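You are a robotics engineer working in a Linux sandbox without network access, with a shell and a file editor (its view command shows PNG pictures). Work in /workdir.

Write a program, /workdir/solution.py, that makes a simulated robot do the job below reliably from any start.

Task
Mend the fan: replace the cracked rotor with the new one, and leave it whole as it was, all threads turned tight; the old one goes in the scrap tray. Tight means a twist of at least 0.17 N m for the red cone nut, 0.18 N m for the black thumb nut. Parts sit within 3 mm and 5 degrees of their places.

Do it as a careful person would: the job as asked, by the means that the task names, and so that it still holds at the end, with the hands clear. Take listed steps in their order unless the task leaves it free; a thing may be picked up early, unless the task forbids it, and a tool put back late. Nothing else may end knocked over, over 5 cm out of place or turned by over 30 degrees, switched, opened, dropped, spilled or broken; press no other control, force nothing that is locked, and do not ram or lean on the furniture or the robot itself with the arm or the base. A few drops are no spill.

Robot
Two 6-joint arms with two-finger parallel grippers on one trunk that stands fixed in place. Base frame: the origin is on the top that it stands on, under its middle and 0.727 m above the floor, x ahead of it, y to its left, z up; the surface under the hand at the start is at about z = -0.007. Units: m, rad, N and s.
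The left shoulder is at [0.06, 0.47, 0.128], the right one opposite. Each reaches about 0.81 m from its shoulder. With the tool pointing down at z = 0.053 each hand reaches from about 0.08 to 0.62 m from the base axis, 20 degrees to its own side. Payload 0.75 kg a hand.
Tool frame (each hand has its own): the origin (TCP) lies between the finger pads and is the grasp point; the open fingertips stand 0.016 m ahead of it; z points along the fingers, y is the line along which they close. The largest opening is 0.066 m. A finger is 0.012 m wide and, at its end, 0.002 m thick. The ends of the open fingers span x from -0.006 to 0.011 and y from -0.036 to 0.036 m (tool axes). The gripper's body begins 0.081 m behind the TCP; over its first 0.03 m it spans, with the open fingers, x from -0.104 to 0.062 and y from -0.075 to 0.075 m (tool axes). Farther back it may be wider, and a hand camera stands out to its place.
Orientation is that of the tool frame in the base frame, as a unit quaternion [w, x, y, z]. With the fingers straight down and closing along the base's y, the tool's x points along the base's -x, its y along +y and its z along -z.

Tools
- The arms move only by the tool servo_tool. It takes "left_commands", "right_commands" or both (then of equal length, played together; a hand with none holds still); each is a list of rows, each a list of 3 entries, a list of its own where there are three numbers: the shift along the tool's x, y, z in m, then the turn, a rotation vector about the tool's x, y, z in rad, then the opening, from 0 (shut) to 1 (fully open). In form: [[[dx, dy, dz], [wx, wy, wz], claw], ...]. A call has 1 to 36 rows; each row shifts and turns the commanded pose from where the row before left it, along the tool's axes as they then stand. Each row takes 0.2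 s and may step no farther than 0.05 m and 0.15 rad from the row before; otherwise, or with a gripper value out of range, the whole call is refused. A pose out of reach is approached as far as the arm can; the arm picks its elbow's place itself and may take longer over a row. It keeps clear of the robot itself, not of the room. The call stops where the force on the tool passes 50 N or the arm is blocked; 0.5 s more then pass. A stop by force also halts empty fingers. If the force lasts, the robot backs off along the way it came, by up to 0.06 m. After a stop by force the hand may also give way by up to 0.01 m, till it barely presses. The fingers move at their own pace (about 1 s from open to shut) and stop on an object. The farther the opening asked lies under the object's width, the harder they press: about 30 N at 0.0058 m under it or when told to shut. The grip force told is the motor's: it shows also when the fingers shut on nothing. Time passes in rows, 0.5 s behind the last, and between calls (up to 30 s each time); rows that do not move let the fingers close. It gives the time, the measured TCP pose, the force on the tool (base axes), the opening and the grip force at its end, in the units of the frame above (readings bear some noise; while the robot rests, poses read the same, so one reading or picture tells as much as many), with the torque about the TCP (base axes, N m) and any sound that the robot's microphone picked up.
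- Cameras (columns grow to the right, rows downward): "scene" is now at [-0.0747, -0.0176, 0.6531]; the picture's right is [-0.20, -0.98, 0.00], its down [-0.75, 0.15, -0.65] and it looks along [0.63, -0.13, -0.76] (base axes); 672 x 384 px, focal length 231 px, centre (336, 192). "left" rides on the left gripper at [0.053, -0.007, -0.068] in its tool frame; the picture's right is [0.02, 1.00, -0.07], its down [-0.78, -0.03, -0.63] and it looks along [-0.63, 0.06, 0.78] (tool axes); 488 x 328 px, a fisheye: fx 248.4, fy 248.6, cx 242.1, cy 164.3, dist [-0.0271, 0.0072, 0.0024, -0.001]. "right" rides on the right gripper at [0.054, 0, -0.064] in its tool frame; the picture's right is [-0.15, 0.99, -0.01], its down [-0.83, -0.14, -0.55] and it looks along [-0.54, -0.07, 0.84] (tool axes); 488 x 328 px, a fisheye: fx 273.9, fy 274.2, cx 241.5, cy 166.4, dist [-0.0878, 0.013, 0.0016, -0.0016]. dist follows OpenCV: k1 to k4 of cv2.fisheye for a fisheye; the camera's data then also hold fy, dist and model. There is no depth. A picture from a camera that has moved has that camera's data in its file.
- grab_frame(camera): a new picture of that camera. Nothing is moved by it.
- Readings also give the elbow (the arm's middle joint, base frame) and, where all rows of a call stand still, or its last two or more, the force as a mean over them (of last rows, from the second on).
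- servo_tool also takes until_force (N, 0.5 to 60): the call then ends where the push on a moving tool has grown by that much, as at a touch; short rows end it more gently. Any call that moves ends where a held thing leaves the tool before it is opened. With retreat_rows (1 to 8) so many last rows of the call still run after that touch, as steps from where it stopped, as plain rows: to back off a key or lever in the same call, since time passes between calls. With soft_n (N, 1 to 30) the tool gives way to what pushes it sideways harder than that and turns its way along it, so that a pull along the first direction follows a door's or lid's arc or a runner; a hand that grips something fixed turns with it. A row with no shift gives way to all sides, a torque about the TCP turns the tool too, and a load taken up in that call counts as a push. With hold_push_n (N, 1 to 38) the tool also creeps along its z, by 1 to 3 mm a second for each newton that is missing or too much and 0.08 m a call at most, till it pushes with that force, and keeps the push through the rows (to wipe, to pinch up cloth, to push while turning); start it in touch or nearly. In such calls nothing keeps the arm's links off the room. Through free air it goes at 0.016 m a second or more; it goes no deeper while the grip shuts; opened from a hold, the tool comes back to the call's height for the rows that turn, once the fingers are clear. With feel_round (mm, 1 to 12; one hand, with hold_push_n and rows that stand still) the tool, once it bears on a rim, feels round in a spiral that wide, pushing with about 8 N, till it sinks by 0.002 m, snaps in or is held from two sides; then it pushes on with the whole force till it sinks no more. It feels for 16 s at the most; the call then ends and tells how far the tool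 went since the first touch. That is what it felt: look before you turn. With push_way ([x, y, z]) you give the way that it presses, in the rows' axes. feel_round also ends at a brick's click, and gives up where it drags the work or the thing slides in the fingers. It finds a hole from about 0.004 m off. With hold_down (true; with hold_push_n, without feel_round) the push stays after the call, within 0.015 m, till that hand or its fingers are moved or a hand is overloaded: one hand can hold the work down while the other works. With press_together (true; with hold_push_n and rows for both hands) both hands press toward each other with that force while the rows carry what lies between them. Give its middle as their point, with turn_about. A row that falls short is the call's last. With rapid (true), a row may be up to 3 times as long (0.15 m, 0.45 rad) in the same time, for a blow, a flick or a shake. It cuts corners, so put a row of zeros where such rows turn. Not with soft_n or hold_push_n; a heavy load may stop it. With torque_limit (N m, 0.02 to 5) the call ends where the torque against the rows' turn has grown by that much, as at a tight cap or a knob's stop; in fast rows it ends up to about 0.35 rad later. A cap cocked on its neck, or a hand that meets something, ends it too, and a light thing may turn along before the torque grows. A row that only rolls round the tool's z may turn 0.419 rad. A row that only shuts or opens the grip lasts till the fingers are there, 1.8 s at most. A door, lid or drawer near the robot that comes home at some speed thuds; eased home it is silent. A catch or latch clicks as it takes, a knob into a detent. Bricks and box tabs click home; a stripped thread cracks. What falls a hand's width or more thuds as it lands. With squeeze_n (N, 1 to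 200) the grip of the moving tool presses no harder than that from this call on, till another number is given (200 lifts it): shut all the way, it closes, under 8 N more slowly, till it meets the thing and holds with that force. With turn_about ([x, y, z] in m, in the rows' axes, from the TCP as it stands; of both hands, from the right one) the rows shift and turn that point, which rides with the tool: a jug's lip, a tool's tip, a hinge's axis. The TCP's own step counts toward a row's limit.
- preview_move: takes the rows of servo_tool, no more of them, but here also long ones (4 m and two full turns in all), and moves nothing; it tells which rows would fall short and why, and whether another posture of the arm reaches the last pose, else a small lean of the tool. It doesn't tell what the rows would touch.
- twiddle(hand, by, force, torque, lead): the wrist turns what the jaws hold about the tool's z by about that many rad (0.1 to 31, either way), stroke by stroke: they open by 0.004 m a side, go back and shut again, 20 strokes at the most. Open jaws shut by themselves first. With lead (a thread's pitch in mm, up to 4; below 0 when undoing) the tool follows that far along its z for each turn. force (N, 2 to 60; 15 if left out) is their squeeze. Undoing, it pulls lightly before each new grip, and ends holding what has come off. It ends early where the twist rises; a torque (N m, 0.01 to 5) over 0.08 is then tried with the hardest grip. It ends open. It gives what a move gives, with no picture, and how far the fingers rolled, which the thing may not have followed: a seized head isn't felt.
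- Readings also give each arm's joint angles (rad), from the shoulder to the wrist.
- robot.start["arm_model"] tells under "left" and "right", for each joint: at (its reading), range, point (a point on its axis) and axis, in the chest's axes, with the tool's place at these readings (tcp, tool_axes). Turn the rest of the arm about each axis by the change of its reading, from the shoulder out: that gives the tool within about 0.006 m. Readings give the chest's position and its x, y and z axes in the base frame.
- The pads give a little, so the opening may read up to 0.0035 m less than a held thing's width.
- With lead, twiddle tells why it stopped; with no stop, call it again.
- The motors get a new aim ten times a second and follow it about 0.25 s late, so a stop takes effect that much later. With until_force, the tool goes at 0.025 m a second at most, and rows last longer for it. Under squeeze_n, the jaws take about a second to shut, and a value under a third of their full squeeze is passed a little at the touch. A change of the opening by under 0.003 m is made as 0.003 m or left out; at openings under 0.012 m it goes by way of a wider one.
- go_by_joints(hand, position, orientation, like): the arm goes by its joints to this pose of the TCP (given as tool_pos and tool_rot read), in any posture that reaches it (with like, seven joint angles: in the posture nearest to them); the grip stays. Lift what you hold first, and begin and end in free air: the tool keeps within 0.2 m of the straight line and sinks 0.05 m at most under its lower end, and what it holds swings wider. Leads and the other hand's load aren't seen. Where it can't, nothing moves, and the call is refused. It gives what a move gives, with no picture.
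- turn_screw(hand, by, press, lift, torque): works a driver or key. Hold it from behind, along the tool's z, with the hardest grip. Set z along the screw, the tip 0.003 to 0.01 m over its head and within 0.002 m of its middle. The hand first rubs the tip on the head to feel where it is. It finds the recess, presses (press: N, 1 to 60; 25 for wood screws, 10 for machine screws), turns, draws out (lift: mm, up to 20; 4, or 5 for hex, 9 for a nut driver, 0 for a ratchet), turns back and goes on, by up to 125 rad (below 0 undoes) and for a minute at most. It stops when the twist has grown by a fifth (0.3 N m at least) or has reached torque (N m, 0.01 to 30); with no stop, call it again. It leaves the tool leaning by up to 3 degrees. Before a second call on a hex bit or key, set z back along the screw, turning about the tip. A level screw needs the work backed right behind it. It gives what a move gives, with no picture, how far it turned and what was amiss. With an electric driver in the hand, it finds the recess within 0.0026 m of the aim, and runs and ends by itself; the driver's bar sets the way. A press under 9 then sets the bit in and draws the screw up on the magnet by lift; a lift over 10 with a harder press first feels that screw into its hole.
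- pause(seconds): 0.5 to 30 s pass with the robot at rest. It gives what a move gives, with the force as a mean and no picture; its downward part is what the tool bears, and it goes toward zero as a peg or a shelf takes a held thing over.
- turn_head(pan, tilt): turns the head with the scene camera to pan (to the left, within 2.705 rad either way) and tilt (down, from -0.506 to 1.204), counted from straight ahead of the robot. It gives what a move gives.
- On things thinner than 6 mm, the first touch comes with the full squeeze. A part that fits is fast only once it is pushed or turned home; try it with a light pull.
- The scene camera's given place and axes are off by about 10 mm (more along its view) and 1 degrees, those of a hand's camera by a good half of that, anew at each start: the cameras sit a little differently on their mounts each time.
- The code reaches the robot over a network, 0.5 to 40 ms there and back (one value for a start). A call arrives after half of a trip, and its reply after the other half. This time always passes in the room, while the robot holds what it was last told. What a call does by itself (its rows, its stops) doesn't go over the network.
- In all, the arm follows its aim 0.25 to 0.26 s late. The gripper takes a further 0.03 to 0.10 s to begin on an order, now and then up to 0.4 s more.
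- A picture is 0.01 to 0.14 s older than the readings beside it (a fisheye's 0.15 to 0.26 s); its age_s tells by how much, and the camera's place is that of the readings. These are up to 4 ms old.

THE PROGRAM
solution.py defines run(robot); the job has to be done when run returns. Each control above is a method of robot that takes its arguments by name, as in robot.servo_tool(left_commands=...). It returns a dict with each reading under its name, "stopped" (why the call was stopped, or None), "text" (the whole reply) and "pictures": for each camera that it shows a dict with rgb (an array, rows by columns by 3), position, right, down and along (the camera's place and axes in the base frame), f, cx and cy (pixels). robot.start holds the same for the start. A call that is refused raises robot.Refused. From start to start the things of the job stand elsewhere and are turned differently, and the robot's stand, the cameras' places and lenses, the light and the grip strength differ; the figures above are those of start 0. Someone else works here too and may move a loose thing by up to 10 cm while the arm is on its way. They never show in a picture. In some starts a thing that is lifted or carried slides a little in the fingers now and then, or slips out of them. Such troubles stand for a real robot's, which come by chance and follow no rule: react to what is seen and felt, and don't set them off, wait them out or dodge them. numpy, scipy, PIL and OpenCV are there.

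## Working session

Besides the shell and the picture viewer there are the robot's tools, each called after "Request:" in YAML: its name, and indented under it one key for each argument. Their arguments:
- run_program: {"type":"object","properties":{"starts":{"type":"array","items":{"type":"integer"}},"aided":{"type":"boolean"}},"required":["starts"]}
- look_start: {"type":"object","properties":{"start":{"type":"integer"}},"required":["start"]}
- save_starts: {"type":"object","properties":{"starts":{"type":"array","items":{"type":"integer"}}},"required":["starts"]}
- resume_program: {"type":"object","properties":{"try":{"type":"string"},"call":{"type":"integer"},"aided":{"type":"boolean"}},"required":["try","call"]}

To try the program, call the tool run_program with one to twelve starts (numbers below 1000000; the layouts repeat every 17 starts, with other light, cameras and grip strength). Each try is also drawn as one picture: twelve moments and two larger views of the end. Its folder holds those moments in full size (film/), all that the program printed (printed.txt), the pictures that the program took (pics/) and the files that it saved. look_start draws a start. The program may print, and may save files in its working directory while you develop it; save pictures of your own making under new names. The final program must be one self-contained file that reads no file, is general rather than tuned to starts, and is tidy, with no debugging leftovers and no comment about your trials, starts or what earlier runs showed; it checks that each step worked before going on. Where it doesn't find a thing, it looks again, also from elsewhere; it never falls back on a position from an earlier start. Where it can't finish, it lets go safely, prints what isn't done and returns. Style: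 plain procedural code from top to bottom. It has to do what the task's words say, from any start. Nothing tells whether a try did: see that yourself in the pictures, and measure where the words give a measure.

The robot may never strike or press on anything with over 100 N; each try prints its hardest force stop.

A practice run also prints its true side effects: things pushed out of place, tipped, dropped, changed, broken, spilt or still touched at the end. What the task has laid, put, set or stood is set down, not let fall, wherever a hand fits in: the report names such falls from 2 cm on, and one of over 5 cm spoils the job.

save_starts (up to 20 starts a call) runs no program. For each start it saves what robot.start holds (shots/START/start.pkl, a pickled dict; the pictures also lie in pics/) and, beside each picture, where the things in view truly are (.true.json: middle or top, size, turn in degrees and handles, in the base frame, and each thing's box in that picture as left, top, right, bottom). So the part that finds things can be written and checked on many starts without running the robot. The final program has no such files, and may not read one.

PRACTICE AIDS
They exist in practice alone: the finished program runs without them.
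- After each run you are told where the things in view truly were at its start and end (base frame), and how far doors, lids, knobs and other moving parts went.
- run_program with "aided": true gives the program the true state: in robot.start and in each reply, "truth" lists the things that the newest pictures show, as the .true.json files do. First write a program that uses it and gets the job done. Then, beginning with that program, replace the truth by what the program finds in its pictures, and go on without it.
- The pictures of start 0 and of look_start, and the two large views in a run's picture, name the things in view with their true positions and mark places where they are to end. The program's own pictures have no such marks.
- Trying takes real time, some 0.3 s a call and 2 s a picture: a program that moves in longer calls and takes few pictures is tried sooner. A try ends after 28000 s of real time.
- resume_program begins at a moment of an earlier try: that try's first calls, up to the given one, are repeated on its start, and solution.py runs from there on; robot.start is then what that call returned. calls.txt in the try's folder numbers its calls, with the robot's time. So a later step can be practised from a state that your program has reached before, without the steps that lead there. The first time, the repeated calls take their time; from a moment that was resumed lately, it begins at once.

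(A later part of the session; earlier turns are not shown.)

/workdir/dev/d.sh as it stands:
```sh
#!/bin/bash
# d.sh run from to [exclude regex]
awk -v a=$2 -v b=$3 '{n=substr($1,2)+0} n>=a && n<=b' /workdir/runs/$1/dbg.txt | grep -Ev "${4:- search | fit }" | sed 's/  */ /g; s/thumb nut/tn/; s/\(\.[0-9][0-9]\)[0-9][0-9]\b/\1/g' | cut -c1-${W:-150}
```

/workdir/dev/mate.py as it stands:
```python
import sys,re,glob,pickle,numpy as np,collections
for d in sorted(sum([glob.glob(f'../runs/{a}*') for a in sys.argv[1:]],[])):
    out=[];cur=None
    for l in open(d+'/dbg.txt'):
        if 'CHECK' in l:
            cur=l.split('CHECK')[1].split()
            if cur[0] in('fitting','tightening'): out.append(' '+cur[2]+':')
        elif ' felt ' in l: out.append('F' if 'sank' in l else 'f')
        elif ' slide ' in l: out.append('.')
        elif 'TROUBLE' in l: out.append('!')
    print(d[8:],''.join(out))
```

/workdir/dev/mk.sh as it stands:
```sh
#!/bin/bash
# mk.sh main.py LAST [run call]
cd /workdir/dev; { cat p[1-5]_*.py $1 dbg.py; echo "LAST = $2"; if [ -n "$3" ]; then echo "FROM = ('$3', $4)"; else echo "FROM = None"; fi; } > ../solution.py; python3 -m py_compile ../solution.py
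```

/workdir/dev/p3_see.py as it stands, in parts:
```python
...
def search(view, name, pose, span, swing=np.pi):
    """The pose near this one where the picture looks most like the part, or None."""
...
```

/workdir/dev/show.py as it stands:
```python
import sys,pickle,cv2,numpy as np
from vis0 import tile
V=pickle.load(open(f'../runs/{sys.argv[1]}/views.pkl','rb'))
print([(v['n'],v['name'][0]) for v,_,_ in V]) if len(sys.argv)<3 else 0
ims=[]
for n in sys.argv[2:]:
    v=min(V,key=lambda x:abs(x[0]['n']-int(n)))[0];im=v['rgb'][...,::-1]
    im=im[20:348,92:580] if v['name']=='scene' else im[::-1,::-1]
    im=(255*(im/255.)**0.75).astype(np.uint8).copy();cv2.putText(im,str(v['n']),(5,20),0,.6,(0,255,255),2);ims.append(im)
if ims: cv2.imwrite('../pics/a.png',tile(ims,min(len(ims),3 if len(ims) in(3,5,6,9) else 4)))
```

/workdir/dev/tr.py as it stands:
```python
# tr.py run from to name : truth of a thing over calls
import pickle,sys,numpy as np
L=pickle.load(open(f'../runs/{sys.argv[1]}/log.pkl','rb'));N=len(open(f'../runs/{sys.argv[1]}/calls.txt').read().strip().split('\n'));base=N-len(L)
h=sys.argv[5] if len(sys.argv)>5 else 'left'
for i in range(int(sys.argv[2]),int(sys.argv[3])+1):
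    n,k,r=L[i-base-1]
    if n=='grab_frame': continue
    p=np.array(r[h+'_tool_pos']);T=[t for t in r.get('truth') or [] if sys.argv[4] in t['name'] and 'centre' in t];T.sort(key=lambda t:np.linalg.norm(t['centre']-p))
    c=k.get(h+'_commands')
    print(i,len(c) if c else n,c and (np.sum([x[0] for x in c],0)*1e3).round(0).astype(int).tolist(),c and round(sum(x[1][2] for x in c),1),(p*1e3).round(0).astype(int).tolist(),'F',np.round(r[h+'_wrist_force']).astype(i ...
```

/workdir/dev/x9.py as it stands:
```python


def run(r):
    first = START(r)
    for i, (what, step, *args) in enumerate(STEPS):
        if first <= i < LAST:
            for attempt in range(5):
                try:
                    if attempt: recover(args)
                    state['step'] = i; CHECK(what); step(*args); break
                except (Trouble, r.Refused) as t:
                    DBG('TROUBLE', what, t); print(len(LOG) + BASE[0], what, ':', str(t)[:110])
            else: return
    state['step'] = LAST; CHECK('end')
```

```bash
cd /workdir/dev && W=140 ./d.sh 023_start10 457 800 ' search | fit |settle|stroke|s\] nut|askew|grip .* nut| fan ' | head -70
```

```text
[457 852s] CHECK fitting the guard
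[459 854s] track 459 False [0.56 0.96 1. 1. ] 0.88 69.0 0.81 [ 0.7 -1.8 -0. -3.4 0. ] [-0.3 0. 0. ] ([0.306, 0.031, 0.041], -32.0, 0)
[468 869s] track 468 False [0.68 1. 1. 0.9 ] 0.871 81.0 0.52 [-1.1 1.6 -0. 7.3 -0. ] [ 0.1 -0.4 0.1] ([0.306, 0.031, 0.041], -32.0, 0)
[471 872s] loose guard 471 None None None ([0.304, 0.029, 0.092], -33.0, 4)
[471 872s] hub guard 0.50 [ 3. -30. 20.]
[471 872s] loose guard 471 [308.1 26.3 77.2] 74.4 [-5.00 1.28] ([0.304, 0.029, 0.092], -33.0, 4)
[474 883s] loose guard 474 [309.4 28.6 78.2] 75.4 [-7.749 -3.21] ([0.304, 0.029, 0.092], -33.0, 4)
[478 889s] grip guard -0.1 F[1.1, -2.5, 0.4] T-0.01
[479 890s] pull [ 0.2 -0.4 19.3] F[2.1, -3.1, 0.3] T0.02
[482 892s] hold guard 1 0.75 [-1.2 -1.3 43.4] was [ 1. -0. 41.2] [-0.19 4.14] ([0.303, 0.029, 0.109], -33.0, 5)
[484 897s] hold guard 0 0.74 [-1.7 -1.6 44.3] was [-1.2 -1.3 43.4] [0.10 4.32] ([0.307, 0.029, 0.123], -32.0, 1)
[486 899s] hold guard 0 0.78 [-1.6 -1.7 44.2] was [-1.7 -1.6 44.3] [0.04 4.339 ] ([0.305, 0.032, 0.108], -32.0, 1)
[489 904s] slide 6.6 [-0.5 0.4 5.8] F[0.6, -0.5, -2.1] T-0.11
[490 905s] slide -2.0 [ 0.3 -0. -0.8] F[0.5, 0.1, 2.0] T0.01
[494 909s] track 494 False [0.96 1. 1. 0.88] 0.95 90.0 0.41 [ 0.3 0.1 -0. -0.7 -0. ] [0. 0.1 0.1] ([0.306, 0.031, 0.041], -32.0, 0)
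[494 909s] seated guard [-1.1 0.5 -0.1] [-0.02 -0.97] 0.67 ([0.305, 0.031, 0.085], -31.0, 0)
[494 909s] CHECK tightening the far tn
[497 914s] loose far tn 497 [257.7 274.2 3.3] 0.6 [-0.20 0.42] ([0.255, 0.277, 0.008], 132.0, 0)
[500 917s] loose far tn 500 [258.1 274.2 2.5] -0.3 [-0.11 0.41] ([0.255, 0.277, 0.008], 132.0, 0)
[504 923s] pull [-0.2 0.7 19.2] F[0.7, 1.0, -1.0] T0.06
[507 926s] hold far tn 0 0.94 [ 0.5 0.2 19.2] was [ 1. 0. 18.5] [-0.81 0.07] ([0.253, 0.279, 0.126], 131.0, 0)
[510 931s] hold far tn 0 0.88 [ 0.8 0.3 18.9] was [ 0.5 0.2 19.2] [-1.04 0.09] ([0.404, 0.053, 0.111], 126.0, 0)
[510 931s] track 510 False [0.94 1. 0. 0.81] 0.913 42.0 1.0 [-0.4 -0.3 -0. 0.7 0.2] [-0.3 0. -0.2] ([0.306, 0.031, 0.041], -32.0, 0)
[512 934s] hold far tn 0 0.88 [ 0.9 0.3 18.9] was [ 0.8 0.3 18.9] [-1.37 0.12] ([0.404, 0.054, 0.097], 126.0, 0)
[512 934s] track 512 False [1. 1. 0. 0.73] 0.91 32.0 1.0 [ 0.1 0.6 0. -0.8 -0.1] [ 0.5 -0. 0.1] ([0.306, 0.031, 0.041], -32.0, 0)
[519 943s] slide 4.0 [0.6 0.3 6.9] F[-0.9, 0.5, -0.7] T0.03
[554 1022s] nip 0.31 [0.08 0.16 0.17 0.26 0.22 0.3 0.28 0.32 0.29 0.32] -2.149
[558 1026s] track 558 False [0. 0. 0.42 0.35] 0.38 17.0 1.0 [ 3.7 2.5 0. -30.7 -0.1] [-0.3 -0.2 0.5] ([0.305, 0.033, 0.041], -31.0, 0)
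[558 1026s] seated far tn [-0.9 3.4 -0.2] [-0.01 0.00] 0.0 ([0.402, 0.057, 0.077], 131.0, 0)
[560 1031s] track 560 False [0.76 1. 0. 0.85] 0.86 51.0 0.91 [-1. 1.9 -0.1 19.3 -0. ] [ 0.4 -0.1 -0. ] ([0.305, 0.033, 0.041], -31.0, 0)
[560 1031s] seated far tn [-0.1 0.2 0.2] [ 0.00 -0.004 ] 0.0 ([0.402, 0.057, 0.077], 131.0, 0)
[560 1031s] CHECK end
[560 1031s] real 447 cpu 18
```

```bash
cd /workdir/dev && ./mk.sh x9.py 16 && cat > ok.py <<'E'
# success check from an aided run's log
import sys,glob,pickle,numpy as np
for d in sorted(sum([glob.glob(f'../runs/{a}*') for a in sys.argv[1:]],[])):
    t=open(d+'/dbg.txt').read().split('\n')
    print(d[8:],[l for l in t if 'CHECK' in l][-1],[l.split('TROUBLE')[1][:70] for l in t if 'TROUBLE' in l])
E
```

```text
(no output)
```

Request:
run_program:
  starts: [17,19,22,23,24,25,26,27,28,29,30,31]
  aided: true

```text
start 17: the program ran to its end; ended at 1097 s after 605 calls; force stops 0; side effects: none; picture: runs/024_start17/film.png
truly, at the start (base frame, m): exhaust fan frame middle [0.306, 0.158, 0.043], turned -99.0 degrees; new rotor middle [0.219, -0.091, 0.013], turned -8.0 degrees; wire guard middle [0.306, 0.158, 0.087], turned -99.0 degrees; red cone nut middle [0.306, 0.158, 0.066], turned -99.0 degrees; black thumb nut middle [0.246, 0.24, 0.079], turned -99.0 degrees; black thumb nut middle [0.366, 0.076, 0.079], turned -99.0 degrees; cracked rotor middle [0.306, 0.155, 0.044], turned -99.0 degrees; scrap tray top [0.377, -0.228, 0.006], turned 101.0 degrees; fan repair board middle [0.325, 0.07, -0.002], turned -89.0 degrees; scrap tray middle [0.377, -0.228, 0.012], turned -79.0 degrees; exhaust fan leaflet middle [0.596, 0.086, 0.119], turned -88.0 degrees
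truly, at the end (base frame, m): exhaust fan frame middle [0.308, 0.158, 0.043], turned -98.0 degrees; new rotor middle [0.309, 0.157, 0.044], turned -58.0 degrees; wire guard middle [0.308, 0.159, 0.087], turned -98.0 degrees; red cone nut middle [0.308, 0.158, 0.066], turned 9.0 degrees; black thumb nut middle [0.246, 0.239, 0.079], turned -67.0 degrees; black thumb nut middle [0.369, 0.078, 0.079], turned 2.0 degrees; cracked rotor middle [0.38, -0.23, 0.017], turned -61.0 degrees; scrap tray top [0.378, -0.228, 0.006], turned 101.0 degrees; scrap tray middle [0.378, -0.228, 0.012], turned -79.0 degrees; fan repair board middle [0.326, 0.071, -0.002], turned -89.0 degrees; small teal t-shirt middle [0.169, -0.692, 0.028], its own corners (two of the hem, then the upper outer ends) [[0.095, -0.688, -0.005], [0.16, -0.684, -0.005], [0.223, -0.78, -0.006], [0.112, -0.607, -0.006]], the middle of its top edge [0.26, -0.711, -0.005], 21% lying open; exhaust fan leaflet middle [0.596, 0.086, 0.119], turned -88.0 degrees

start 19: the program ran to its end; ended at 1092 s after 596 calls; force stops 0; side effects: none; picture: runs/024_start19/film.png
truly, at the start (base frame, m): exhaust fan frame middle [0.306, 0.044, 0.051], turned -48.0 degrees; new rotor middle [0.187, -0.164, 0.02], turned -65.0 degrees; wire guard middle [0.306, 0.044, 0.099], turned -48.0 degrees; red cone nut middle [0.306, 0.044, 0.077], turned -48.0 degrees; black thumb nut middle [0.197, 0.049, 0.091], turned -48.0 degrees; black thumb nut middle [0.414, 0.038, 0.091], turned -48.0 degrees; cracked rotor middle [0.308, 0.042, 0.053], turned -48.0 degrees; scrap tray top [0.361, -0.328, 0.012], turned -92.0 degrees; fan repair board middle [0.311, -0.002, 0.003], turned -92.0 degrees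; scrap tray middle [0.361, -0.328, 0.019], turned 88.0 degrees; exhaust fan leaflet middle [0.591, -0.017, 0.123], turned -93.0 degrees
truly, at the end (base frame, m): exhaust fan frame middle [0.303, 0.041, 0.051], turned -48.0 degrees; new rotor middle [0.304, 0.038, 0.053], turned -80.0 degrees; wire guard middle [0.304, 0.041, 0.099], turned -48.0 degrees; red cone nut middle [0.303, 0.041, 0.077], turned -42.0 degrees; black thumb nut middle [0.194, 0.046, 0.091], turned -49.0 degrees; black thumb nut middle [0.412, 0.036, 0.091], turned -17.0 degrees; cracked rotor middle [0.362, -0.331, 0.024], turned -73.0 degrees; scrap tray top [0.361, -0.328, 0.012], turned -92.0 degrees; scrap tray middle [0.361, -0.328, 0.019], turned 88.0 degrees; fan repair board middle [0.311, -0.002, 0.003], turned -92.0 degrees

start 22: the program ran to its end; ended at 1104 s after 599 calls; force stops 0; side effects: none; picture: runs/024_start22/film.png
truly, at the start (base frame, m): exhaust fan frame middle [0.359, 0.03, 0.047], turned -71.0 degrees; new rotor middle [0.235, -0.236, 0.016], turned -9.0 degrees; wire guard middle [0.359, 0.03, 0.093], turned -71.0 degrees; red cone nut middle [0.359, 0.03, 0.071], turned -71.0 degrees; black thumb nut middle [0.266, 0.077, 0.085], turned -71.0 degrees; black thumb nut middle [0.453, -0.017, 0.085], turned -71.0 degrees; cracked rotor middle [0.361, 0.028, 0.048], turned -71.0 degrees; scrap tray top [0.406, -0.339, 0.009], turned 91.0 degrees; fan repair board middle [0.327, -0.045, 0.0], turned -87.0 degrees; scrap tray middle [0.406, -0.339, 0.016], turned -89.0 degrees; exhaust fan leaflet middle [0.607, 0.002, 0.125], turned -85.0 degrees
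truly, at the end (base frame, m): exhaust fan frame middle [0.361, 0.03, 0.047], turned -72.0 degrees; new rotor middle [0.363, 0.029, 0.048], turned -26.0 degrees; wire guard middle [0.361, 0.029, 0.093], turned -72.0 degrees; red cone nut middle [0.361, 0.03, 0.071], turned 64.0 degrees; black thumb nut middle [0.267, 0.078, 0.085], turned 51.0 degrees; black thumb nut middle [0.454, -0.018, 0.085], turned 21.0 degrees; cracked rotor middle [0.41, -0.341, 0.02], turned -70.0 degrees; scrap tray top [0.407, -0.339, 0.009], turned 91.0 degrees; scrap tray middle [0.407, -0.339, 0.015], turned -89.0 degrees; fan repair board middle [0.329, -0.046, 0.0], turned -87.0 degrees

start 23: the program ran to its end; ended at 1147 s after 627 calls; force stops 0; side effects: none; picture: runs/024_start23/film.png
truly, at the start (base frame, m): exhaust fan frame middle [0.324, -0.013, 0.048], turned -81.0 degrees; new rotor middle [0.255, -0.237, 0.018], turned -85.0 degrees; wire guard middle [0.324, -0.013, 0.094], turned -81.0 degrees; red cone nut middle [0.324, -0.013, 0.073], turned -81.0 degrees; black thumb nut middle [0.24, 0.049, 0.086], turned -81.0 degrees; black thumb nut middle [0.409, -0.075, 0.086], turned -81.0 degrees; cracked rotor middle [0.325, -0.016, 0.05], turned -81.0 degrees; scrap tray top [0.394, -0.348, 0.01], turned -82.0 degrees; fan repair board middle [0.305, -0.039, 0.002], turned -85.0 degrees; scrap tray middle [0.394, -0.348, 0.017], turned 98.0 degrees; exhaust fan leaflet middle [0.597, -0.025, 0.127], turned -91.0 degrees
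truly, at the end (base frame, m): exhaust fan frame middle [0.318, -0.015, 0.048], turned -81.0 degrees; new rotor middle [0.318, -0.018, 0.05], turned -110.0 degrees; wire guard middle [0.319, -0.016, 0.094], turned -81.0 degrees; red cone nut middle [0.318, -0.015, 0.073], turned 107.0 degrees; black thumb nut middle [0.234, 0.047, 0.086], turned 136.0 degrees; black thumb nut middle [0.403, -0.077, 0.086], turned 150.0 degrees; cracked rotor middle [0.396, -0.349, 0.022], turned -64.0 degrees; scrap tray top [0.395, -0.347, 0.01], turned -82.0 degrees; scrap tray middle [0.395, -0.347, 0.017], turned 98.0 degrees; fan repair board middle [0.307, -0.038, 0.002], turned -85.0 degrees

start 24: the program ran to its end; ended at 1054 s after 602 calls; force stops 0; side effects: none; picture: runs/024_start24/film.png
truly, at the start (base frame, m): exhaust fan frame middle [0.318, 0.085, 0.05], turned -93.0 degrees; new rotor middle [0.174, -0.156, 0.018], turned 12.0 degrees; wire guard middle [0.318, 0.085, 0.098], turned -93.0 degrees; red cone nut middle [0.318, 0.085, 0.076], turned -93.0 degrees; black thumb nut middle [0.246, 0.165, 0.089], turned -93.0 degrees; black thumb nut middle [0.39, 0.005, 0.089], turned -93.0 degrees; cracked rotor middle [0.318, 0.083, 0.052], turned -93.0 degrees; scrap tray top [0.369, -0.26, 0.011], turned 10.0 degrees; fan repair board middle [0.33, 0.05, 0.003], turned -91.0 degrees; scrap tray middle [0.369, -0.26, 0.018], turned -170.0 degrees; exhaust fan leaflet middle [0.6, 0.06, 0.131], turned -91.0 degrees
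truly, at the end (base frame, m): exhaust fan frame middle [0.319, 0.082, 0.05], turned -94.0 degrees; new rotor middle [0.321, 0.08, 0.052], turned -49.0 degrees; wire guard middle [0.319, 0.083, 0.098], turned -94.0 degrees; red cone nut middle [0.319, 0.082, 0.076], turned -157.0 degrees; black thumb nut middle [0.249, 0.164, 0.089], turned -175.0 degrees; black thumb nut middle [0.389, 0.001, 0.089], turned -173.0 degrees; cracked rotor middle [0.371, -0.262, 0.023], turned -62.0 degrees; scrap tray top [0.37, -0.259, 0.011], turned 10.0 degrees; scrap tray middle [0.37, -0.259, 0.018], turned -170.0 degrees; fan repair board middle [0.33, 0.05, 0.003], turned -91.0 degrees; small teal t-shirt middle [0.139, -0.709, 0.034], its own corners (two of the hem, then the upper outer ends) [[0.064, -0.704, 0.0], [0.13, -0.701, 0.0], [0.191, -0.798, 0.0], [0.082, -0.623, 0.0]], the middle of its top edge [0.229, -0.73, 0.0], 21% lying open
259 taking off the cone nut : the left arm was stopped: stopped in row 5 (left hand): the held thing left the tool; the commanded pose is no

start 25: the program ran to its end; ended at 1134 s after 618 calls; force stops 0; side effects: none; picture: runs/024_start25/film.png
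truly, at the start (base frame, m): exhaust fan frame middle [0.336, 0.172, 0.051], turned -52.0 degrees; new rotor middle [0.197, -0.069, 0.017], turned 179.0 degrees; wire guard middle [0.336, 0.172, 0.101], turned -52.0 degrees; red cone nut middle [0.336, 0.172, 0.078], turned -52.0 degrees; black thumb nut middle [0.222, 0.186, 0.092], turned -52.0 degrees; black thumb nut middle [0.449, 0.158, 0.092], turned -52.0 degrees; cracked rotor middle [0.338, 0.17, 0.052], turned -52.0 degrees; scrap tray top [0.404, -0.219, 0.009], turned 88.0 degrees; fan repair board middle [0.351, 0.073, 0.0], turned -91.0 degrees; scrap tray middle [0.404, -0.219, 0.017], turned -92.0 degrees; exhaust fan leaflet middle [0.609, -0.066, 0.121], turned -92.0 degrees
truly, at the end (base frame, m): exhaust fan frame middle [0.333, 0.17, 0.051], turned -51.0 degrees; new rotor middle [0.331, 0.168, 0.052], turned -137.0 degrees; wire guard middle [0.333, 0.17, 0.101], turned -51.0 degrees; red cone nut middle [0.333, 0.17, 0.078], turned -155.0 degrees; black thumb nut middle [0.219, 0.181, 0.092], turned -156.0 degrees; black thumb nut middle [0.447, 0.159, 0.092], turned -151.0 degrees; cracked rotor middle [0.409, -0.22, 0.022], turned -74.0 degrees; scrap tray top [0.404, -0.219, 0.009], turned 88.0 degrees; scrap tray middle [0.404, -0.219, 0.017], turned -92.0 degrees; fan repair board middle [0.351, 0.073, 0.0], turned -91.0 degrees; small teal t-shirt middle [0.138, -0.689, 0.031], its own corners (two of the hem, then the upper outer ends) [[0.064, -0.682, -0.002], [0.13, -0.68, -0.003], [0.189, -0.779, -0.003], [0.084, -0.602, -0.003]], the middle of its top edge [0.228, -0.711, -0.002], 21% lying open

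start 26: the program ran to its end; ended at 1071 s after 617 calls; force stops 0; side effects: vent frame is still touched; picture: runs/024_start26/film.png
truly, at the start (base frame, m): exhaust fan frame middle [0.352, 0.068, 0.043], turned -34.0 degrees; new rotor middle [0.172, -0.177, 0.014], turned -88.0 degrees; wire guard middle [0.352, 0.068, 0.087], turned -34.0 degrees; red cone nut middle [0.352, 0.068, 0.067], turned -34.0 degrees; black thumb nut middle [0.253, 0.048, 0.08], turned -34.0 degrees; black thumb nut middle [0.451, 0.088, 0.08], turned -34.0 degrees; cracked rotor middle [0.354, 0.067, 0.044], turned -34.0 degrees; scrap tray top [0.359, -0.265, 0.006], turned 80.0 degrees; fan repair board middle [0.313, 0.024, -0.002], turned -88.0 degrees; scrap tray middle [0.359, -0.265, 0.013], turned -100.0 degrees; exhaust fan leaflet middle [0.594, 0.144, 0.12], turned -85.0 degrees
truly, at the end (base frame, m): exhaust fan frame middle [0.336, 0.03, 0.043], turned -51.0 degrees; new rotor middle [0.333, 0.028, 0.044], turned -148.0 degrees; wire guard middle [0.335, 0.029, 0.087], turned -51.0 degrees; red cone nut middle [0.336, 0.03, 0.067], turned 95.0 degrees; black thumb nut middle [0.197, 0.193, 0.01], turned 144.0 degrees; black thumb nut middle [0.436, 0.02, 0.08], turned 142.0 degrees; cracked rotor middle [0.361, -0.267, 0.018], turned -82.0 degrees; scrap tray top [0.36, -0.265, 0.006], turned 80.0 degrees; fan repair board middle [0.313, 0.024, -0.002], turned -88.0 degrees; scrap tray middle [0.36, -0.265, 0.013], turned -100.0 degrees; exhaust fan leaflet middle [0.594, 0.144, 0.12], turned -85.0 degrees
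492 tightening the far thumb nut : the left hand missed the far thumb nut
568 tightening the far thumb nut : the left hand missed the far thumb nut
585 tightening the far thumb nut : a move is out of the left arm's reach
601 tightening the far thumb nut : a move is out of the left arm's reach
617 tightening the far thumb nut : a move is out of the left arm's reach

start 27: the program ran to its end; ended at 1104 s after 594 calls; force stops 0; side effects: none; picture: runs/024_start27/film.png
truly, at the start (base frame, m): exhaust fan frame middle [0.401, 0.068, 0.041], turned -114.0 degrees; new rotor middle [0.256, -0.116, 0.012], turned 30.0 degrees; wire guard middle [0.401, 0.068, 0.085], turned -114.0 degrees; red cone nut middle [0.401, 0.068, 0.064], turned -114.0 degrees; black thumb nut middle [0.365, 0.162, 0.077], turned -114.0 degrees; black thumb nut middle [0.437, -0.025, 0.077], turned -114.0 degrees; cracked rotor middle [0.4, 0.066, 0.042], turned -114.0 degrees; scrap tray top [0.413, -0.272, 0.005], turned -89.0 degrees; fan repair board middle [0.36, 0.04, -0.004], turned -88.0 degrees; scrap tray middle [0.413, -0.272, 0.011], turned 91.0 degrees; exhaust fan leaflet middle [0.621, 0.024, 0.122], turned -88.0 degrees
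truly, at the end (base frame, m): exhaust fan frame middle [0.399, 0.071, 0.041], turned -114.0 degrees; new rotor middle [0.4, 0.069, 0.042], turned -66.0 degrees; wire guard middle [0.4, 0.072, 0.085], turned -114.0 degrees; red cone nut middle [0.399, 0.071, 0.064], turned 71.0 degrees; black thumb nut middle [0.364, 0.165, 0.077], turned 46.0 degrees; black thumb nut middle [0.434, -0.023, 0.077], turned 52.0 degrees; cracked rotor middle [0.417, -0.274, 0.016], turned -71.0 degrees; scrap tray top [0.413, -0.271, 0.005], turned -89.0 degrees; scrap tray middle [0.413, -0.271, 0.011], turned 91.0 degrees; fan repair board middle [0.36, 0.04, -0.004], turned -88.0 degrees

start 28: the program ran to its end; ended at 1153 s after 638 calls; force stops 0; side effects: none; picture: runs/024_start28/film.png
truly, at the start (base frame, m): exhaust fan frame middle [0.25, 0.176, 0.044], turned -85.0 degrees; new rotor middle [0.214, -0.164, 0.015], turned -161.0 degrees; wire guard middle [0.25, 0.176, 0.087], turned -85.0 degrees; red cone nut middle [0.25, 0.176, 0.067], turned -85.0 degrees; black thumb nut middle [0.174, 0.24, 0.08], turned -85.0 degrees; black thumb nut middle [0.326, 0.113, 0.08], turned -85.0 degrees; cracked rotor middle [0.25, 0.174, 0.045], turned -85.0 degrees; scrap tray top [0.391, -0.278, 0.008], turned 92.0 degrees; scrap tray middle [0.391, -0.278, 0.014], turned -88.0 degrees; small teal t-shirt middle [0.159, -0.755, 0.03], its own corners (two of the hem, then the upper outer ends) [[0.084, -0.752, -0.003], [0.15, -0.747, -0.004], [0.214, -0.843, -0.004], [0.1, -0.671, -0.004]], the middle of its top edge [0.249, -0.773, -0.003], 21% lying open
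truly, at the end (base frame, m): exhaust fan frame middle [0.248, 0.177, 0.044], turned -82.0 degrees; new rotor middle [0.245, 0.176, 0.045], turned -172.0 degrees; wire guard middle [0.249, 0.177, 0.087], turned -82.0 degrees; red cone nut middle [0.248, 0.177, 0.067], turned 87.0 degrees; black thumb nut middle [0.169, 0.237, 0.08], turned 99.0 degrees; black thumb nut middle [0.327, 0.117, 0.08], turned 110.0 degrees; cracked rotor middle [0.393, -0.282, 0.019], turned -70.0 degrees; scrap tray top [0.391, -0.278, 0.008], turned 92.0 degrees; scrap tray middle [0.391, -0.278, 0.014], turned -88.0 degrees; fan repair board middle [0.312, 0.024, -0.001], turned -88.0 degrees

start 29: the program ran to its end; ended at 1486 s after 780 calls; force stops 0; side effects: vent frame is still touched; picture: runs/024_start29/film.png
truly, at the start (base frame, m): exhaust fan frame middle [0.297, 0.098, 0.046], turned -72.0 degrees; new rotor middle [0.243, -0.144, 0.014], turned 166.0 degrees; wire guard middle [0.297, 0.098, 0.094], turned -72.0 degrees; red cone nut middle [0.297, 0.098, 0.072], turned -72.0 degrees; black thumb nut middle [0.197, 0.149, 0.086], turned -72.0 degrees; black thumb nut middle [0.396, 0.048, 0.086], turned -72.0 degrees; cracked rotor middle [0.298, 0.096, 0.047], turned -72.0 degrees; scrap tray top [0.429, -0.327, 0.005], turned -84.0 degrees; fan repair board middle [0.338, -0.015, -0.003], turned -84.0 degrees; scrap tray middle [0.429, -0.327, 0.013], turned 96.0 degrees; exhaust fan leaflet middle [0.628, -0.045, 0.124], turned -87.0 degrees
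truly, at the end (base frame, m): exhaust fan frame middle [0.303, 0.02, 0.046], turned -24.0 degrees; new rotor middle [0.301, 0.02, 0.047], turned 165.0 degrees; wire guard middle [0.385, 0.323, 0.021], turned 20.0 degrees; red cone nut middle [0.192, 0.356, 0.016], turned 163.0 degrees; black thumb nut middle [0.208, 0.209, 0.009], turned 149.0 degrees; black thumb nut middle [0.254, 0.253, 0.009], turned 136.0 degrees; cracked rotor middle [0.43, -0.327, 0.018], turned -138.0 degrees; scrap tray top [0.431, -0.326, 0.005], turned -84.0 degrees; fan repair board middle [0.34, -0.014, -0.003], turned -84.0 degrees; scrap tray middle [0.431, -0.326, 0.013], turned 96.0 degrees; exhaust fan leaflet middle [0.628, -0.045, 0.124], turned -87.0 degrees
323 putting the old rotor in the scrap tray : the right arm was stopped: stopped in row 3 (left hand): the held thing left the tool; the commanded pose is n
478 tightening the cone nut : the left hand missed the cone nut
571 tightening the cone nut : the cone nut doesn't stay where it was seen
640 tightening the cone nut : the cone nut doesn't stay where it was seen
709 tightening the cone nut : the cone nut doesn't stay where it was seen
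780 tightening the cone nut : the cone nut doesn't stay where it was seen

start 30: the program ran to its end; ended at 1070 s after 605 calls; force stops 0; side effects: none; picture: runs/024_start30/film.png
truly, at the start (base frame, m): exhaust fan frame middle [0.341, 0.022, 0.044], turned -103.0 degrees; new rotor middle [0.255, -0.15, 0.011], turned -105.0 degrees; wire guard middle [0.341, 0.022, 0.093], turned -103.0 degrees; red cone nut middle [0.341, 0.022, 0.07], turned -103.0 degrees; black thumb nut middle [0.281, 0.117, 0.085], turned -103.0 degrees; black thumb nut middle [0.402, -0.072, 0.085], turned -103.0 degrees; cracked rotor middle [0.341, 0.02, 0.045], turned -103.0 degrees; scrap tray top [0.365, -0.302, 0.003], turned -49.0 degrees; scrap tray middle [0.365, -0.302, 0.01], turned 131.0 degrees; fan repair board middle [0.298, 0.012, -0.006], turned -93.0 degrees; exhaust fan leaflet middle [0.579, 0.052, 0.115], turned -93.0 degrees
truly, at the end (base frame, m): exhaust fan frame middle [0.343, 0.023, 0.044], turned -105.0 degrees; new rotor middle [0.341, 0.025, 0.045], turned 117.0 degrees; wire guard middle [0.343, 0.023, 0.093], turned -105.0 degrees; red cone nut middle [0.343, 0.023, 0.07], turned 166.0 degrees; black thumb nut middle [0.286, 0.12, 0.085], turned 156.0 degrees; black thumb nut middle [0.399, -0.075, 0.085], turned -159.0 degrees; cracked rotor middle [0.368, -0.303, 0.016], turned -31.0 degrees; scrap tray top [0.365, -0.302, 0.003], turned -49.0 degrees; scrap tray middle [0.365, -0.302, 0.01], turned 131.0 degrees; fan repair board middle [0.298, 0.013, -0.006], turned -93.0 degrees

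start 31: the program ran to its end; ended at 1110 s after 608 calls; force stops 0; side effects: none; picture: runs/024_start31/film.png
truly, at the start (base frame, m): exhaust fan frame middle [0.354, 0.147, 0.052], turned -33.0 degrees; new rotor middle [0.176, -0.105, 0.019], turned -169.0 degrees; wire guard middle [0.354, 0.147, 0.101], turned -33.0 degrees; red cone nut middle [0.354, 0.147, 0.078], turned -33.0 degrees; black thumb nut middle [0.244, 0.125, 0.092], turned -33.0 degrees; black thumb nut middle [0.463, 0.17, 0.092], turned -33.0 degrees; cracked rotor middle [0.356, 0.146, 0.053], turned -33.0 degrees; scrap tray top [0.358, -0.266, 0.011], turned -22.0 degrees; fan repair board middle [0.318, 0.051, 0.002], turned -94.0 degrees; scrap tray middle [0.358, -0.266, 0.018], turned 158.0 degrees; exhaust fan leaflet middle [0.599, 0.051, 0.129], turned -92.0 degrees
truly, at the end (base frame, m): exhaust fan frame middle [0.351, 0.147, 0.052], turned -35.0 degrees; new rotor middle [0.349, 0.146, 0.053], turned -157.0 degrees; wire guard middle [0.352, 0.147, 0.101], turned -35.0 degrees; red cone nut middle [0.351, 0.147, 0.078], turned -34.0 degrees; black thumb nut middle [0.24, 0.128, 0.092], turned -14.0 degrees; black thumb nut middle [0.461, 0.167, 0.092], turned 67.0 degrees; cracked rotor middle [0.355, -0.263, 0.024], turned -23.0 degrees; scrap tray top [0.357, -0.266, 0.011], turned -22.0 degrees; scrap tray middle [0.357, -0.266, 0.018], turned 158.0 degrees; fan repair board middle [0.318, 0.052, 0.002], turned -94.0 degrees; small teal t-shirt middle [0.111, -0.69, 0.033], its own corners (two of the hem, then the upper outer ends) [[0.037, -0.683, 0.0], [0.103, -0.682, 0.0], [0.161, -0.781, -0.001], [0.058, -0.603, -0.001]],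 the middle of its top edge [0.201, -0.714, 0.0], 21% lying open
```

```bash
cd /workdir/dev && python3 mate.py 024; python3 tr.py 024_start24 254 260 cone | cut -c1-150; W=150 ./d.sh 024_start26 470 493 ' search | fit |settle|askew' | sed 's/(\[\(.*\)\], /\1 /'; python3 tr.py 024_start26 481 492 thumb | cut -c1-150
```

```text
024_start17  new:..... cone:. guard:.. far:. near:.
024_start19  new:..... cone:. guard:... far:. near:.
024_start22  new:..... cone:. guard:.. far:. near:.f
024_start23  new:...f. cone:.f guard:.. far:. near:.F
024_start24 ! new:..... cone:. guard:... far:. near:.F
024_start25  new:...F. cone:. guard:... far:. near:.
024_start26  new:..... cone:. guard:.. far:.! far:! far:! far:! far:!
024_start27  new:...F. cone:. guard:.. far:.F near:.F
024_start28  new:...F. cone:. guard:.. far:. near:.
024_start29 ! new:..... cone:! cone:! cone:! cone:! cone:!
024_start30  new:..... cone:. guard:... far:. near:.F
024_start31  new:...F. cone:. guard:... far:. near:.
254 1 [0, 0, 0] 0.0 [303, 24, 93] F [2, -4, 4] 0.07 w 0.0293 ([0.307, 0.025, 0.081], -26.0, 1) 
255 7 [-1, 1, -21] 0.0 [304, 23, 116] F [1, -2, 1] 0.02 w 0.0293 ([0.307, 0.024, 0.104], -26.0, 1) 
256 5 [1, 2, -44] 0.0 [305, 22, 156] F [2, -3, 0] 0.07 w 0.0293 ([0.308, 0.023, 0.144], -26.0, 1) 
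257 go_by_joints None None [305, 22, 156] F [0, -2, 1] 0.05 w 0.0293 ([0.308, 0.022, 0.144], -26.0, 1) 
258 26 [128, -180, -9] -3.2 [226, 368, 156] F [2, -1, 0] 0.06 w 0.0293 ([0.227, 0.371, 0.145], 159.0, 0) 
259 8 [1, 4, 95] -0.0 [227, 367, 71] F [0, 0, 2] 0.04 w 0.0 ([0.232, 0.369, 0.019], 154.0, 0) stopped in row 5 (left hand): the held thing left  heard
260 servo_tool None None [227, 366, 71] F [-2, 0, 0] 0.06 w 0.0 ([0.232, 0.369, 0.019], 154.0, 0) 
[470 846s] stroke 0.08 -2.499 F[-4.1, 2.5, 0.1] T-0.08 
[472 850s] nut far tn [ 2.2 -1.3 3.2] [0.5 0.4 0.3] 0.407, 0.047, 0.083 36.0, 0)
[473 851s] grip far tn -0.1 F[2.7, -4.7, 2.2] T0.04
[474 855s] stroke 0.09 -2.506 F[4.2, -4.6, 4.7] T-0.09 
[476 858s] nut far tn [ 2.4 -0.6 2.3] [ 1.2 0.2 -2.3] 0.407, 0.048, 0.082 92.0, 0)
[478 861s] grip far tn -0.1 F[-2.9, 3.3, 0.3] T-0.03
[479 865s] stroke 0.08 -2.503 F[0.4, 0.4, -0.1] T-0.08 
[481 869s] nut far tn [ 3.1 -1.6 1.6] [-0.3 1.1 -0.2] 0.408, 0.047, 0.081 149.0, 0)
[482 870s] grip far tn 0.2 F[-0.1, 1.0, 0.5] T0.06
[483 879s] stroke 0.10 -2.508 F[0.5, 0.4, -0.3] T-0.11 
[485 882s] nut far tn [ 3.3 -1.3 1. ] [ 0.2 -0.2 1.2] 0.408, 0.047, 0.081 -154.0, 0)
[486 884s] grip far tn -0.1 F[6.0, -7.0, 2.9] T0.09
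[487 893s] stroke 0.07 -2.505 F[0.5, 0.3, 0.4] T-0.08 
[489 896s] nut far tn [ 3.2 -13.7 0.5] [ 0.6 12.5 0.5] 0.407, 0.049, 0.08 -96.0, 0)
[492 900s] grip far tn -22.6 F[-2.9, 3.0, -3.4] T-0.01
[492 900s] TROUBLE tightening the far tn the left hand missed the far thumb nut
482 1 [0, 0, 0] 0.0 [407, 49, 94] F [0, 1, 0] -0.06 w 0.0228 ([0.408, 0.047, 0.081], 149.0, 0) 
483 36 [0, 0, 1] 5.3 [407, 49, 93] F [0, 0, 0] 0.11 w 0.0228 ([0.408, 0.047, 0.081], -154.0, 0) 
484 15 [0, 0, 0] -5.3 [407, 48, 95] F [-1, 0, -1] -0.06 w 0.0407 ([0.408, 0.047, 0.081], -154.0, 0) 
486 1 [0, 0, 0] 0.0 [407, 47, 94] F [6, -7, 3] -0.09 w 0.0225 ([0.408, 0.047, 0.081], -154.0, 0) 
487 36 [0, 0, 1] 5.3 [407, 50, 94] F [0, 0, 0] 0.08 w 0.0225 ([0.406, 0.049, 0.08], -95.0, 0) 
488 15 [0, 0, 0] -5.3 [408, 48, 94] F [0, 1, -1] -0.07 w 0.0407 ([0.407, 0.049, 0.08], -96.0, 0) 
490 3 [12, 4, -1] 0.0 [405, 36, 93] F [-4, 4, -1] 0.0 w 0.0407 ([0.407, 0.049, 0.08], -96.0, 0) 
491 3 [1, -1, 0] -0.0 [406, 36, 93] F [-5, 6, -3] -0.01 w 0.0407 ([0.407, 0.049, 0.08], -96.0, 0) 
492 1 [0, 0, 0] 0.0 [410, 36, 93] F [-3, 3, -3] 0.01 w 0.0 ([0.404, 0.052, 0.08], -119.0, 0) 
```

```bash
cd /workdir/dev && W=130 ./d.sh 024_start26 485 489 'zzz' | grep -E "search|fit"; W=130 ./d.sh 024_start26 493 586 ' search | fit |settle|askew| fan ' | sed 's/(\[\(.*\)\], /\1 /' | head -50; python3 show.py 024_start26 481 485 489
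```

```text
[485 882s] search far tn 625 0.39 [0. 1. 0.]
[485 882s] fit far tn 485 [ 0.2 -0.7 0.4 0.1 0.1 0. ] 0.73
[489 896s] search far tn 625 0.40 [ 0. -12. 0.]
[489 896s] fit far tn 489 [-0.1 -0.4 0.3 -0.2 -0. 0. ] 0.53
[499 910s] CHECK tightening the far tn
[501 915s] track 501 False [0.79 0.86 1. 1. ] 0.90 64.0 0.87 [-0.3 2.7 0. 16.3 -0. ] [ 0.1 0. -0.1] 0.306, 0.025, 0.043 -30.0,
[511 932s] track 511 False [0.69 0. 0. 1. ] 0.86 26.0 1.0 [-0.6 0. -0. -4.7 -0. ] [-0. -0. -0.] 0.306, 0.025, 0.043 -30.0, 0)
[515 937s] nut far tn [ 2.8 -5.5 6.3] [-2.3 5. -6.3] 0.404, 0.052, 0.08 -113.0, 0)
[518 940s] grip far tn -1.7 F[4.0, -5.3, 2.3] T-0.06
[519 943s] stroke -0.05 0.361 F[4.9, -6.8, 5.1] T0.06 stopped in row 7 (left hand): the held thing left the tool; the commanded po
[533 953s] nip 0.0 [-0.02 -0.03 -0.04 -0.02 -0.04 -0.03 -0.04 -0.06 -0.03 -0.03 -0.01 -0.06 -0.02 -0.02] -0.461
[535 956s] nut far tn [ 13.4 -16.9 5.7] [-30. -2.2 4.8] 0.42, 0.04, 0.08 155.0, 0)
[543 966s] grip far tn -1.9 F[-5.6, 8.1, -0.5] T0.03
[544 967s] stroke 0.03 1.951 F[2.5, -3.0, 0.6] T-0.03 stopped in row 3 (left hand): the held thing left the tool; the commanded po
[558 977s] nip 0.0 [-0. -0.08 -0.02 -0.03 0.01 -0.06 -0.03 -0.02 -0.02 -0.04 -0.02 -0.01 -0.03 0. ] 1.141
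[560 980s] nut far tn [ 1.7 -10.8 4.8] [16.2 -1.2 4. ] 0.442, 0.01, 0.08 137.0, 0)
[568 990s] grip far tn -22.6 F[0.0, 0.8, -0.3] T-0.01
[568 990s] TROUBLE tightening the far tn the left hand missed the far thumb nut
[575 998s] CHECK tightening the far tn
[577 1004s] track 577 False [0.26 0.23 0.08 0.2 ] 0.20 15.0 0.86 [-0. 1.7 0. 33.9 -0.1] [-0.2 -0.2 0.1] 0.336, 0.03, 0.043 -51
[577 1004s] track 577 True [1. 0.9 0. 1. ] 0.95 58.0 0.90 [ 29.9 4.6 0. -364.8 -0.1] [-0.1 -0.2 0.1] 0.336, 0.03, 0.043 -51.0,
[585 1023s] TROUBLE tightening the far tn a move is out of the left arm's reach
```

View /workdir/pics/a.png

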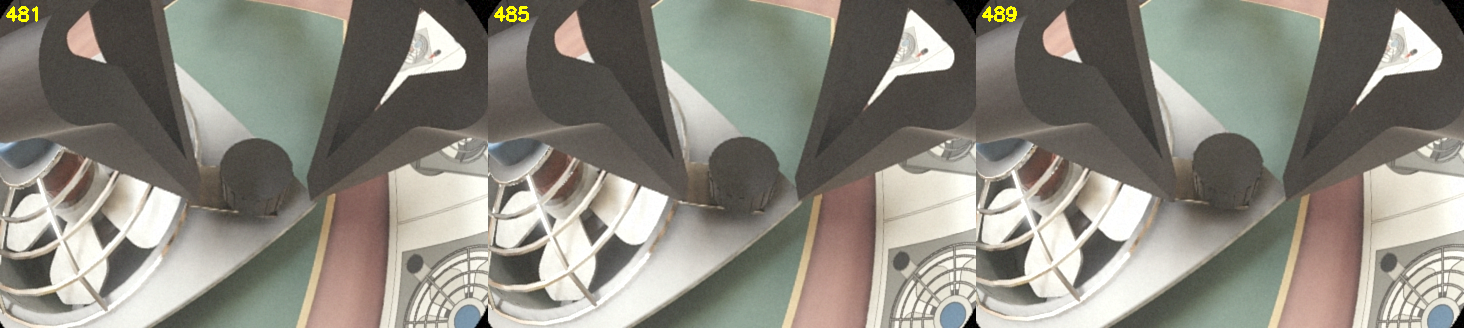

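```bash
cd /workdir/dev && grep -h "CHECK" ../runs/024_start29/dbg.txt | sed -n '8,13p'; python3 tr.py 024_start29 283 330 cone | awk '{k=$0; sub(/.* w /,"",k); if (k!=p) print; p=k}' | cut -c1-150 | head -24; W=130 ./d.sh 024_start29 405 500 ' search | fit |settle|askew| fan |track' | sed 's/(\[\(.*\)\], /\1 /' | head -24; python3 show.py 024_start29 470 473 500
```

```text
[245 435s] CHECK taking off the cone nut
[297 546s] CHECK putting the old rotor in the scrap tray
[338 605s] CHECK putting the old rotor in the scrap tray
[371 650s] CHECK fitting the new rotor
[400 689s] CHECK tightening the cone nut
[485 859s] CHECK tightening the cone nut
283 16 [0, 0, 0] 5.6 [298, 5, 87] F [4, -7, 0] 0.07 w 0.0482 ([0.302, 0.019, 0.077], -19.0, 0) 
288 1 [0, 0, 0] 0.0 [296, 7, 83] F [1, -3, 1] -0.04 w 0.03 ([0.302, 0.019, 0.077], -19.0, 0) 
289 7 [1, 0, -21] -0.0 [297, 4, 107] F [3, -5, 2] 0.03 w 0.03 ([0.304, 0.016, 0.102], -19.0, 1) 
290 5 [6, 1, -49] -0.0 [298, 4, 154] F [-1, 0, -2] -0.03 w 0.03 ([0.304, 0.016, 0.149], -19.0, 1) 
291 go_by_joints None None [298, 3, 154] F [3, -7, 2] 0.08 w 0.03 ([0.304, 0.015, 0.149], -19.0, 1) 
292 26 [97, -196, -16] -3.1 [208, 329, 152] F [0, -1, 0] -0.06 w 0.03 ([0.208, 0.338, 0.145], 158.0, 0) 
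293 8 [6, -3, 102] 0.0 [208, 329, 52] F [0, 1, 0] 0.02 w 0.03 ([0.209, 0.338, 0.045], 158.0, 0) 
295 4 [2, -1, 18] 0.0 [206, 330, 34] F [0, -1, 0] 0.04 w 0.03 ([0.208, 0.339, 0.027], 158.0, 0) 
296 5 [0, 0, 10] 0.0 [207, 330, 24] F [1, -2, -1] 0.02 w 0.03 ([0.208, 0.339, 0.017], 158.0, 0) 
297 4 [0, 0, 6] 0.0 [207, 329, 19] F [-2, 1, 10] 0.02 w 0.03 ([0.209, 0.338, 0.013], 158.0, 0) 
304 servo_tool None None [207, 328, 20] F [-1, 2, 6] 0.03 w 0.03 ([0.209, 0.337, 0.013], 158.0, 0) 
323 servo_tool None None [208, 326, 20] F [0, -1, 1] 0.07 w 0.0 ([0.19, 0.353, 0.017], 156.0, 94) stopped in row 3 (left hand): the held thing left 
324 1 [0, 0, 0] 0.0 [208, 326, 20] F [0, 0, 0] 0.01 w 0.012 ([0.191, 0.354, 0.017], 162.0, 90) 
326 11 [-14, 4, -132] -0.0 [208, 326, 150] F [-2, 2, -3] 0.03 w 0.012 ([0.191, 0.354, 0.016], 162.0, 90) 
[414 716s] loose cone nut 414 None None None 0.191, 0.354, 0.016 162.0, 90)
[414 716s] loose cone nut 414 None None None 0.191, 0.354, 0.016 162.0, 90)
[416 718s] loose cone nut 416 None None None 0.191, 0.354, 0.016 162.0, 90)
[416 718s] loose cone nut 416 None None None 0.191, 0.354, 0.016 162.0, 90)
[418 723s] loose cone nut 418 None None None 0.191, 0.354, 0.016 162.0, 90)
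[418 723s] loose cone nut 418 None None None 0.191, 0.354, 0.016 162.0, 90)
[420 729s] loose cone nut 420 None None None 0.191, 0.354, 0.016 162.0, 90)
[420 729s] loose cone nut 420 None None None 0.191, 0.354, 0.016 162.0, 90)
[422 736s] loose cone nut 422 None None None 0.191, 0.354, 0.016 162.0, 90)
[422 736s] loose cone nut 422 None None None 0.191, 0.354, 0.016 162.0, 90)
[425 742s] loose cone nut 425 None None None 0.191, 0.354, 0.016 162.0, 90)
[427 744s] loose cone nut 427 None None None 0.191, 0.354, 0.016 162.0, 90)
[427 744s] loose cone nut 427 None None None 0.191, 0.354, 0.016 162.0, 90)
[429 747s] loose cone nut 429 None None None 0.191, 0.354, 0.016 162.0, 90)
[429 747s] loose cone nut 429 None None None 0.191, 0.354, 0.016 162.0, 90)
[431 751s] loose cone nut 431 None None None 0.191, 0.354, 0.016 162.0, 90)
[431 751s] loose cone nut 431 None None None 0.191, 0.354, 0.016 162.0, 90)
[433 757s] loose cone nut 433 [182.3 359.8 2.2] -0.3 [-0.49 0.64] 0.191, 0.354, 0.016 162.0, 90)
[436 764s] loose cone nut 436 None None None 0.191, 0.354, 0.016 162.0, 90)
[439 768s] loose cone nut 439 None None None 0.191, 0.354, 0.016 162.0, 90)
[439 768s] loose cone nut 439 None None None 0.191, 0.354, 0.016 162.0, 90)
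[441 771s] loose cone nut 441 None None None 0.191, 0.354, 0.016 162.0, 90)
[441 771s] loose cone nut 441 None None None 0.191, 0.354, 0.016 162.0, 90)
[443 775s] loose cone nut 443 None None None 0.191, 0.354, 0.016 162.0, 90)
```

View /workdir/pics/a.png

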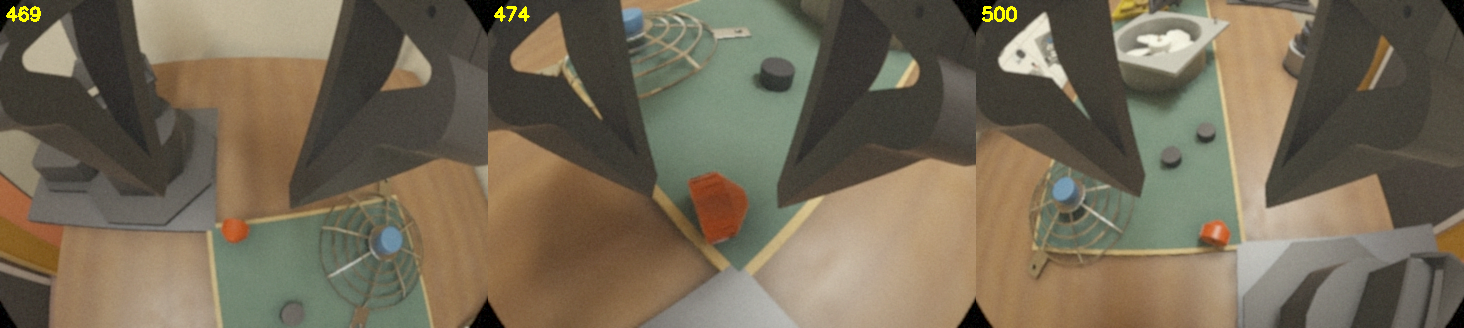

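```bash
cd /workdir/dev && python3 - <<'E'
import re,glob,numpy as np,collections
S=collections.defaultdict(list);G=collections.defaultdict(list);H=collections.defaultdict(list)
for f in sorted(glob.glob('../runs/02[04]*/dbg.txt')):
    L=open(f).read().split('\n')
    for i,l in enumerate(L):
        m=re.match(r'\[(\d+) \d+s\] nut (\D+?) \[',l)
        if m:
            s=re.search(r'search \D+ \d+ ([\d.]+) \[(.*)\]',L[i-2]);q=float(L[i-1].split()[-1])
            S[m[2]].append((np.hypot(*np.array(s[2].split(),float)[:2]),float(s[1]),q,f[8:19],m[1]))
        m=re.match(r'\[(\d+) \d+s\] grip (\D+?) (-?[\d.]+)',l)
        if m: G[m[2]].append(float(m[3]))
        m=re.match(r'\[(\d+) \d+s\] hold (\D+?) \d [\d.]+ \[(.*?)\]',l)
        if m: H[m[2]].append(float(m[3].split()[0]))
for k,v in S.items():
    a=np.array([x[:3] for x in v]);print(k,len(a),'shift',np.percentile(a[:,0],[50,90,99]).round(1),'supp',np.percentile(a[:,1],[0,1,10,50]).round(2),'q',np.percentile(a[:,2],[0,1,10,50]).round(2));print('   ',[(round(x[0]),x[1],x[2],x[3],x[4]) for x in v if x[0]>4.5])
for k,v in G.items(): print(k,np.percentile(v,[0,2,50,98,100]).round(1),'x',k in H and np.percentile(H[k],[0,10,50,90,100]).round(1))
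E
```

```text
near thumb nut 357 shift [1.  1.4 6.1] supp [0.32 0.36 0.5  0.58] q [0.44 0.58 0.73 0.8 ]
    [(9, 0.4303, 0.58, '020_start15', '543'), (12, 0.3661, 0.58, '020_start15', '590'), (11, 0.3225, 0.61, '020_start15', '621'), (5, 0.6206, 0.8, '020_start16', '519'), (5, 0.4296, 0.71, '020_start18', '107'), (5, 0.5489, 0.81, '020_start8/', '107'), (5, 0.4894, 0.88, '024_start19', '83'), (5, 0.6516, 0.88, '024_start19', '544'), (7, 0.5712, 0.79, '024_start24', '546')]
far thumb nut 396 shift [1.  2.  3.7] supp [0.39 0.41 0.48 0.56] q [0.49 0.64 0.71 0.78]
    [(12, 0.4071, 0.53, '024_start26', '489'), (6, 0.4664, 0.62, '024_start26', '515'), (16, 0.4535, 0.49, '024_start26', '535'), (13, 0.4008, 0.62, '024_start26', '560')]
cone nut 377 shift [0.  1.4 2.2] supp [0.48 0.53 0.57 0.64] q [0.7  0.75 0.8  0.87]
    [(6, 0.5369, 0.85, '020_start8/', '260')]
new rotor [-0.3 -0.3  0.   0.6  0.7] x [-1.4 -1.1  0.2  1.7 18.2]
hub [0.2 0.2 0.6 1.  1. ] x False
near thumb nut [-25.5  -0.4   0.    0.4   0.5] x [-2.  -1.1 -0.   0.8  2. ]
far thumb nut [-24.   -0.4   0.    0.4   0.5] x [-3.2 -1.8 -0.5  0.5  0.8]
guard [-1.3 -0.6 -0.1  0.1  0.1] x [-1.2 -0.7  0.1  1.   1.7]
cone nut [-3.3 -0.3  0.   0.4  0.5] x [-1.5 -0.6  0.2  0.8  1.7]
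old rotor [-0.5 -0.4  0.3  0.7  0.7] x [-1.3 -0.6  0.2  1.5  2.2]
```

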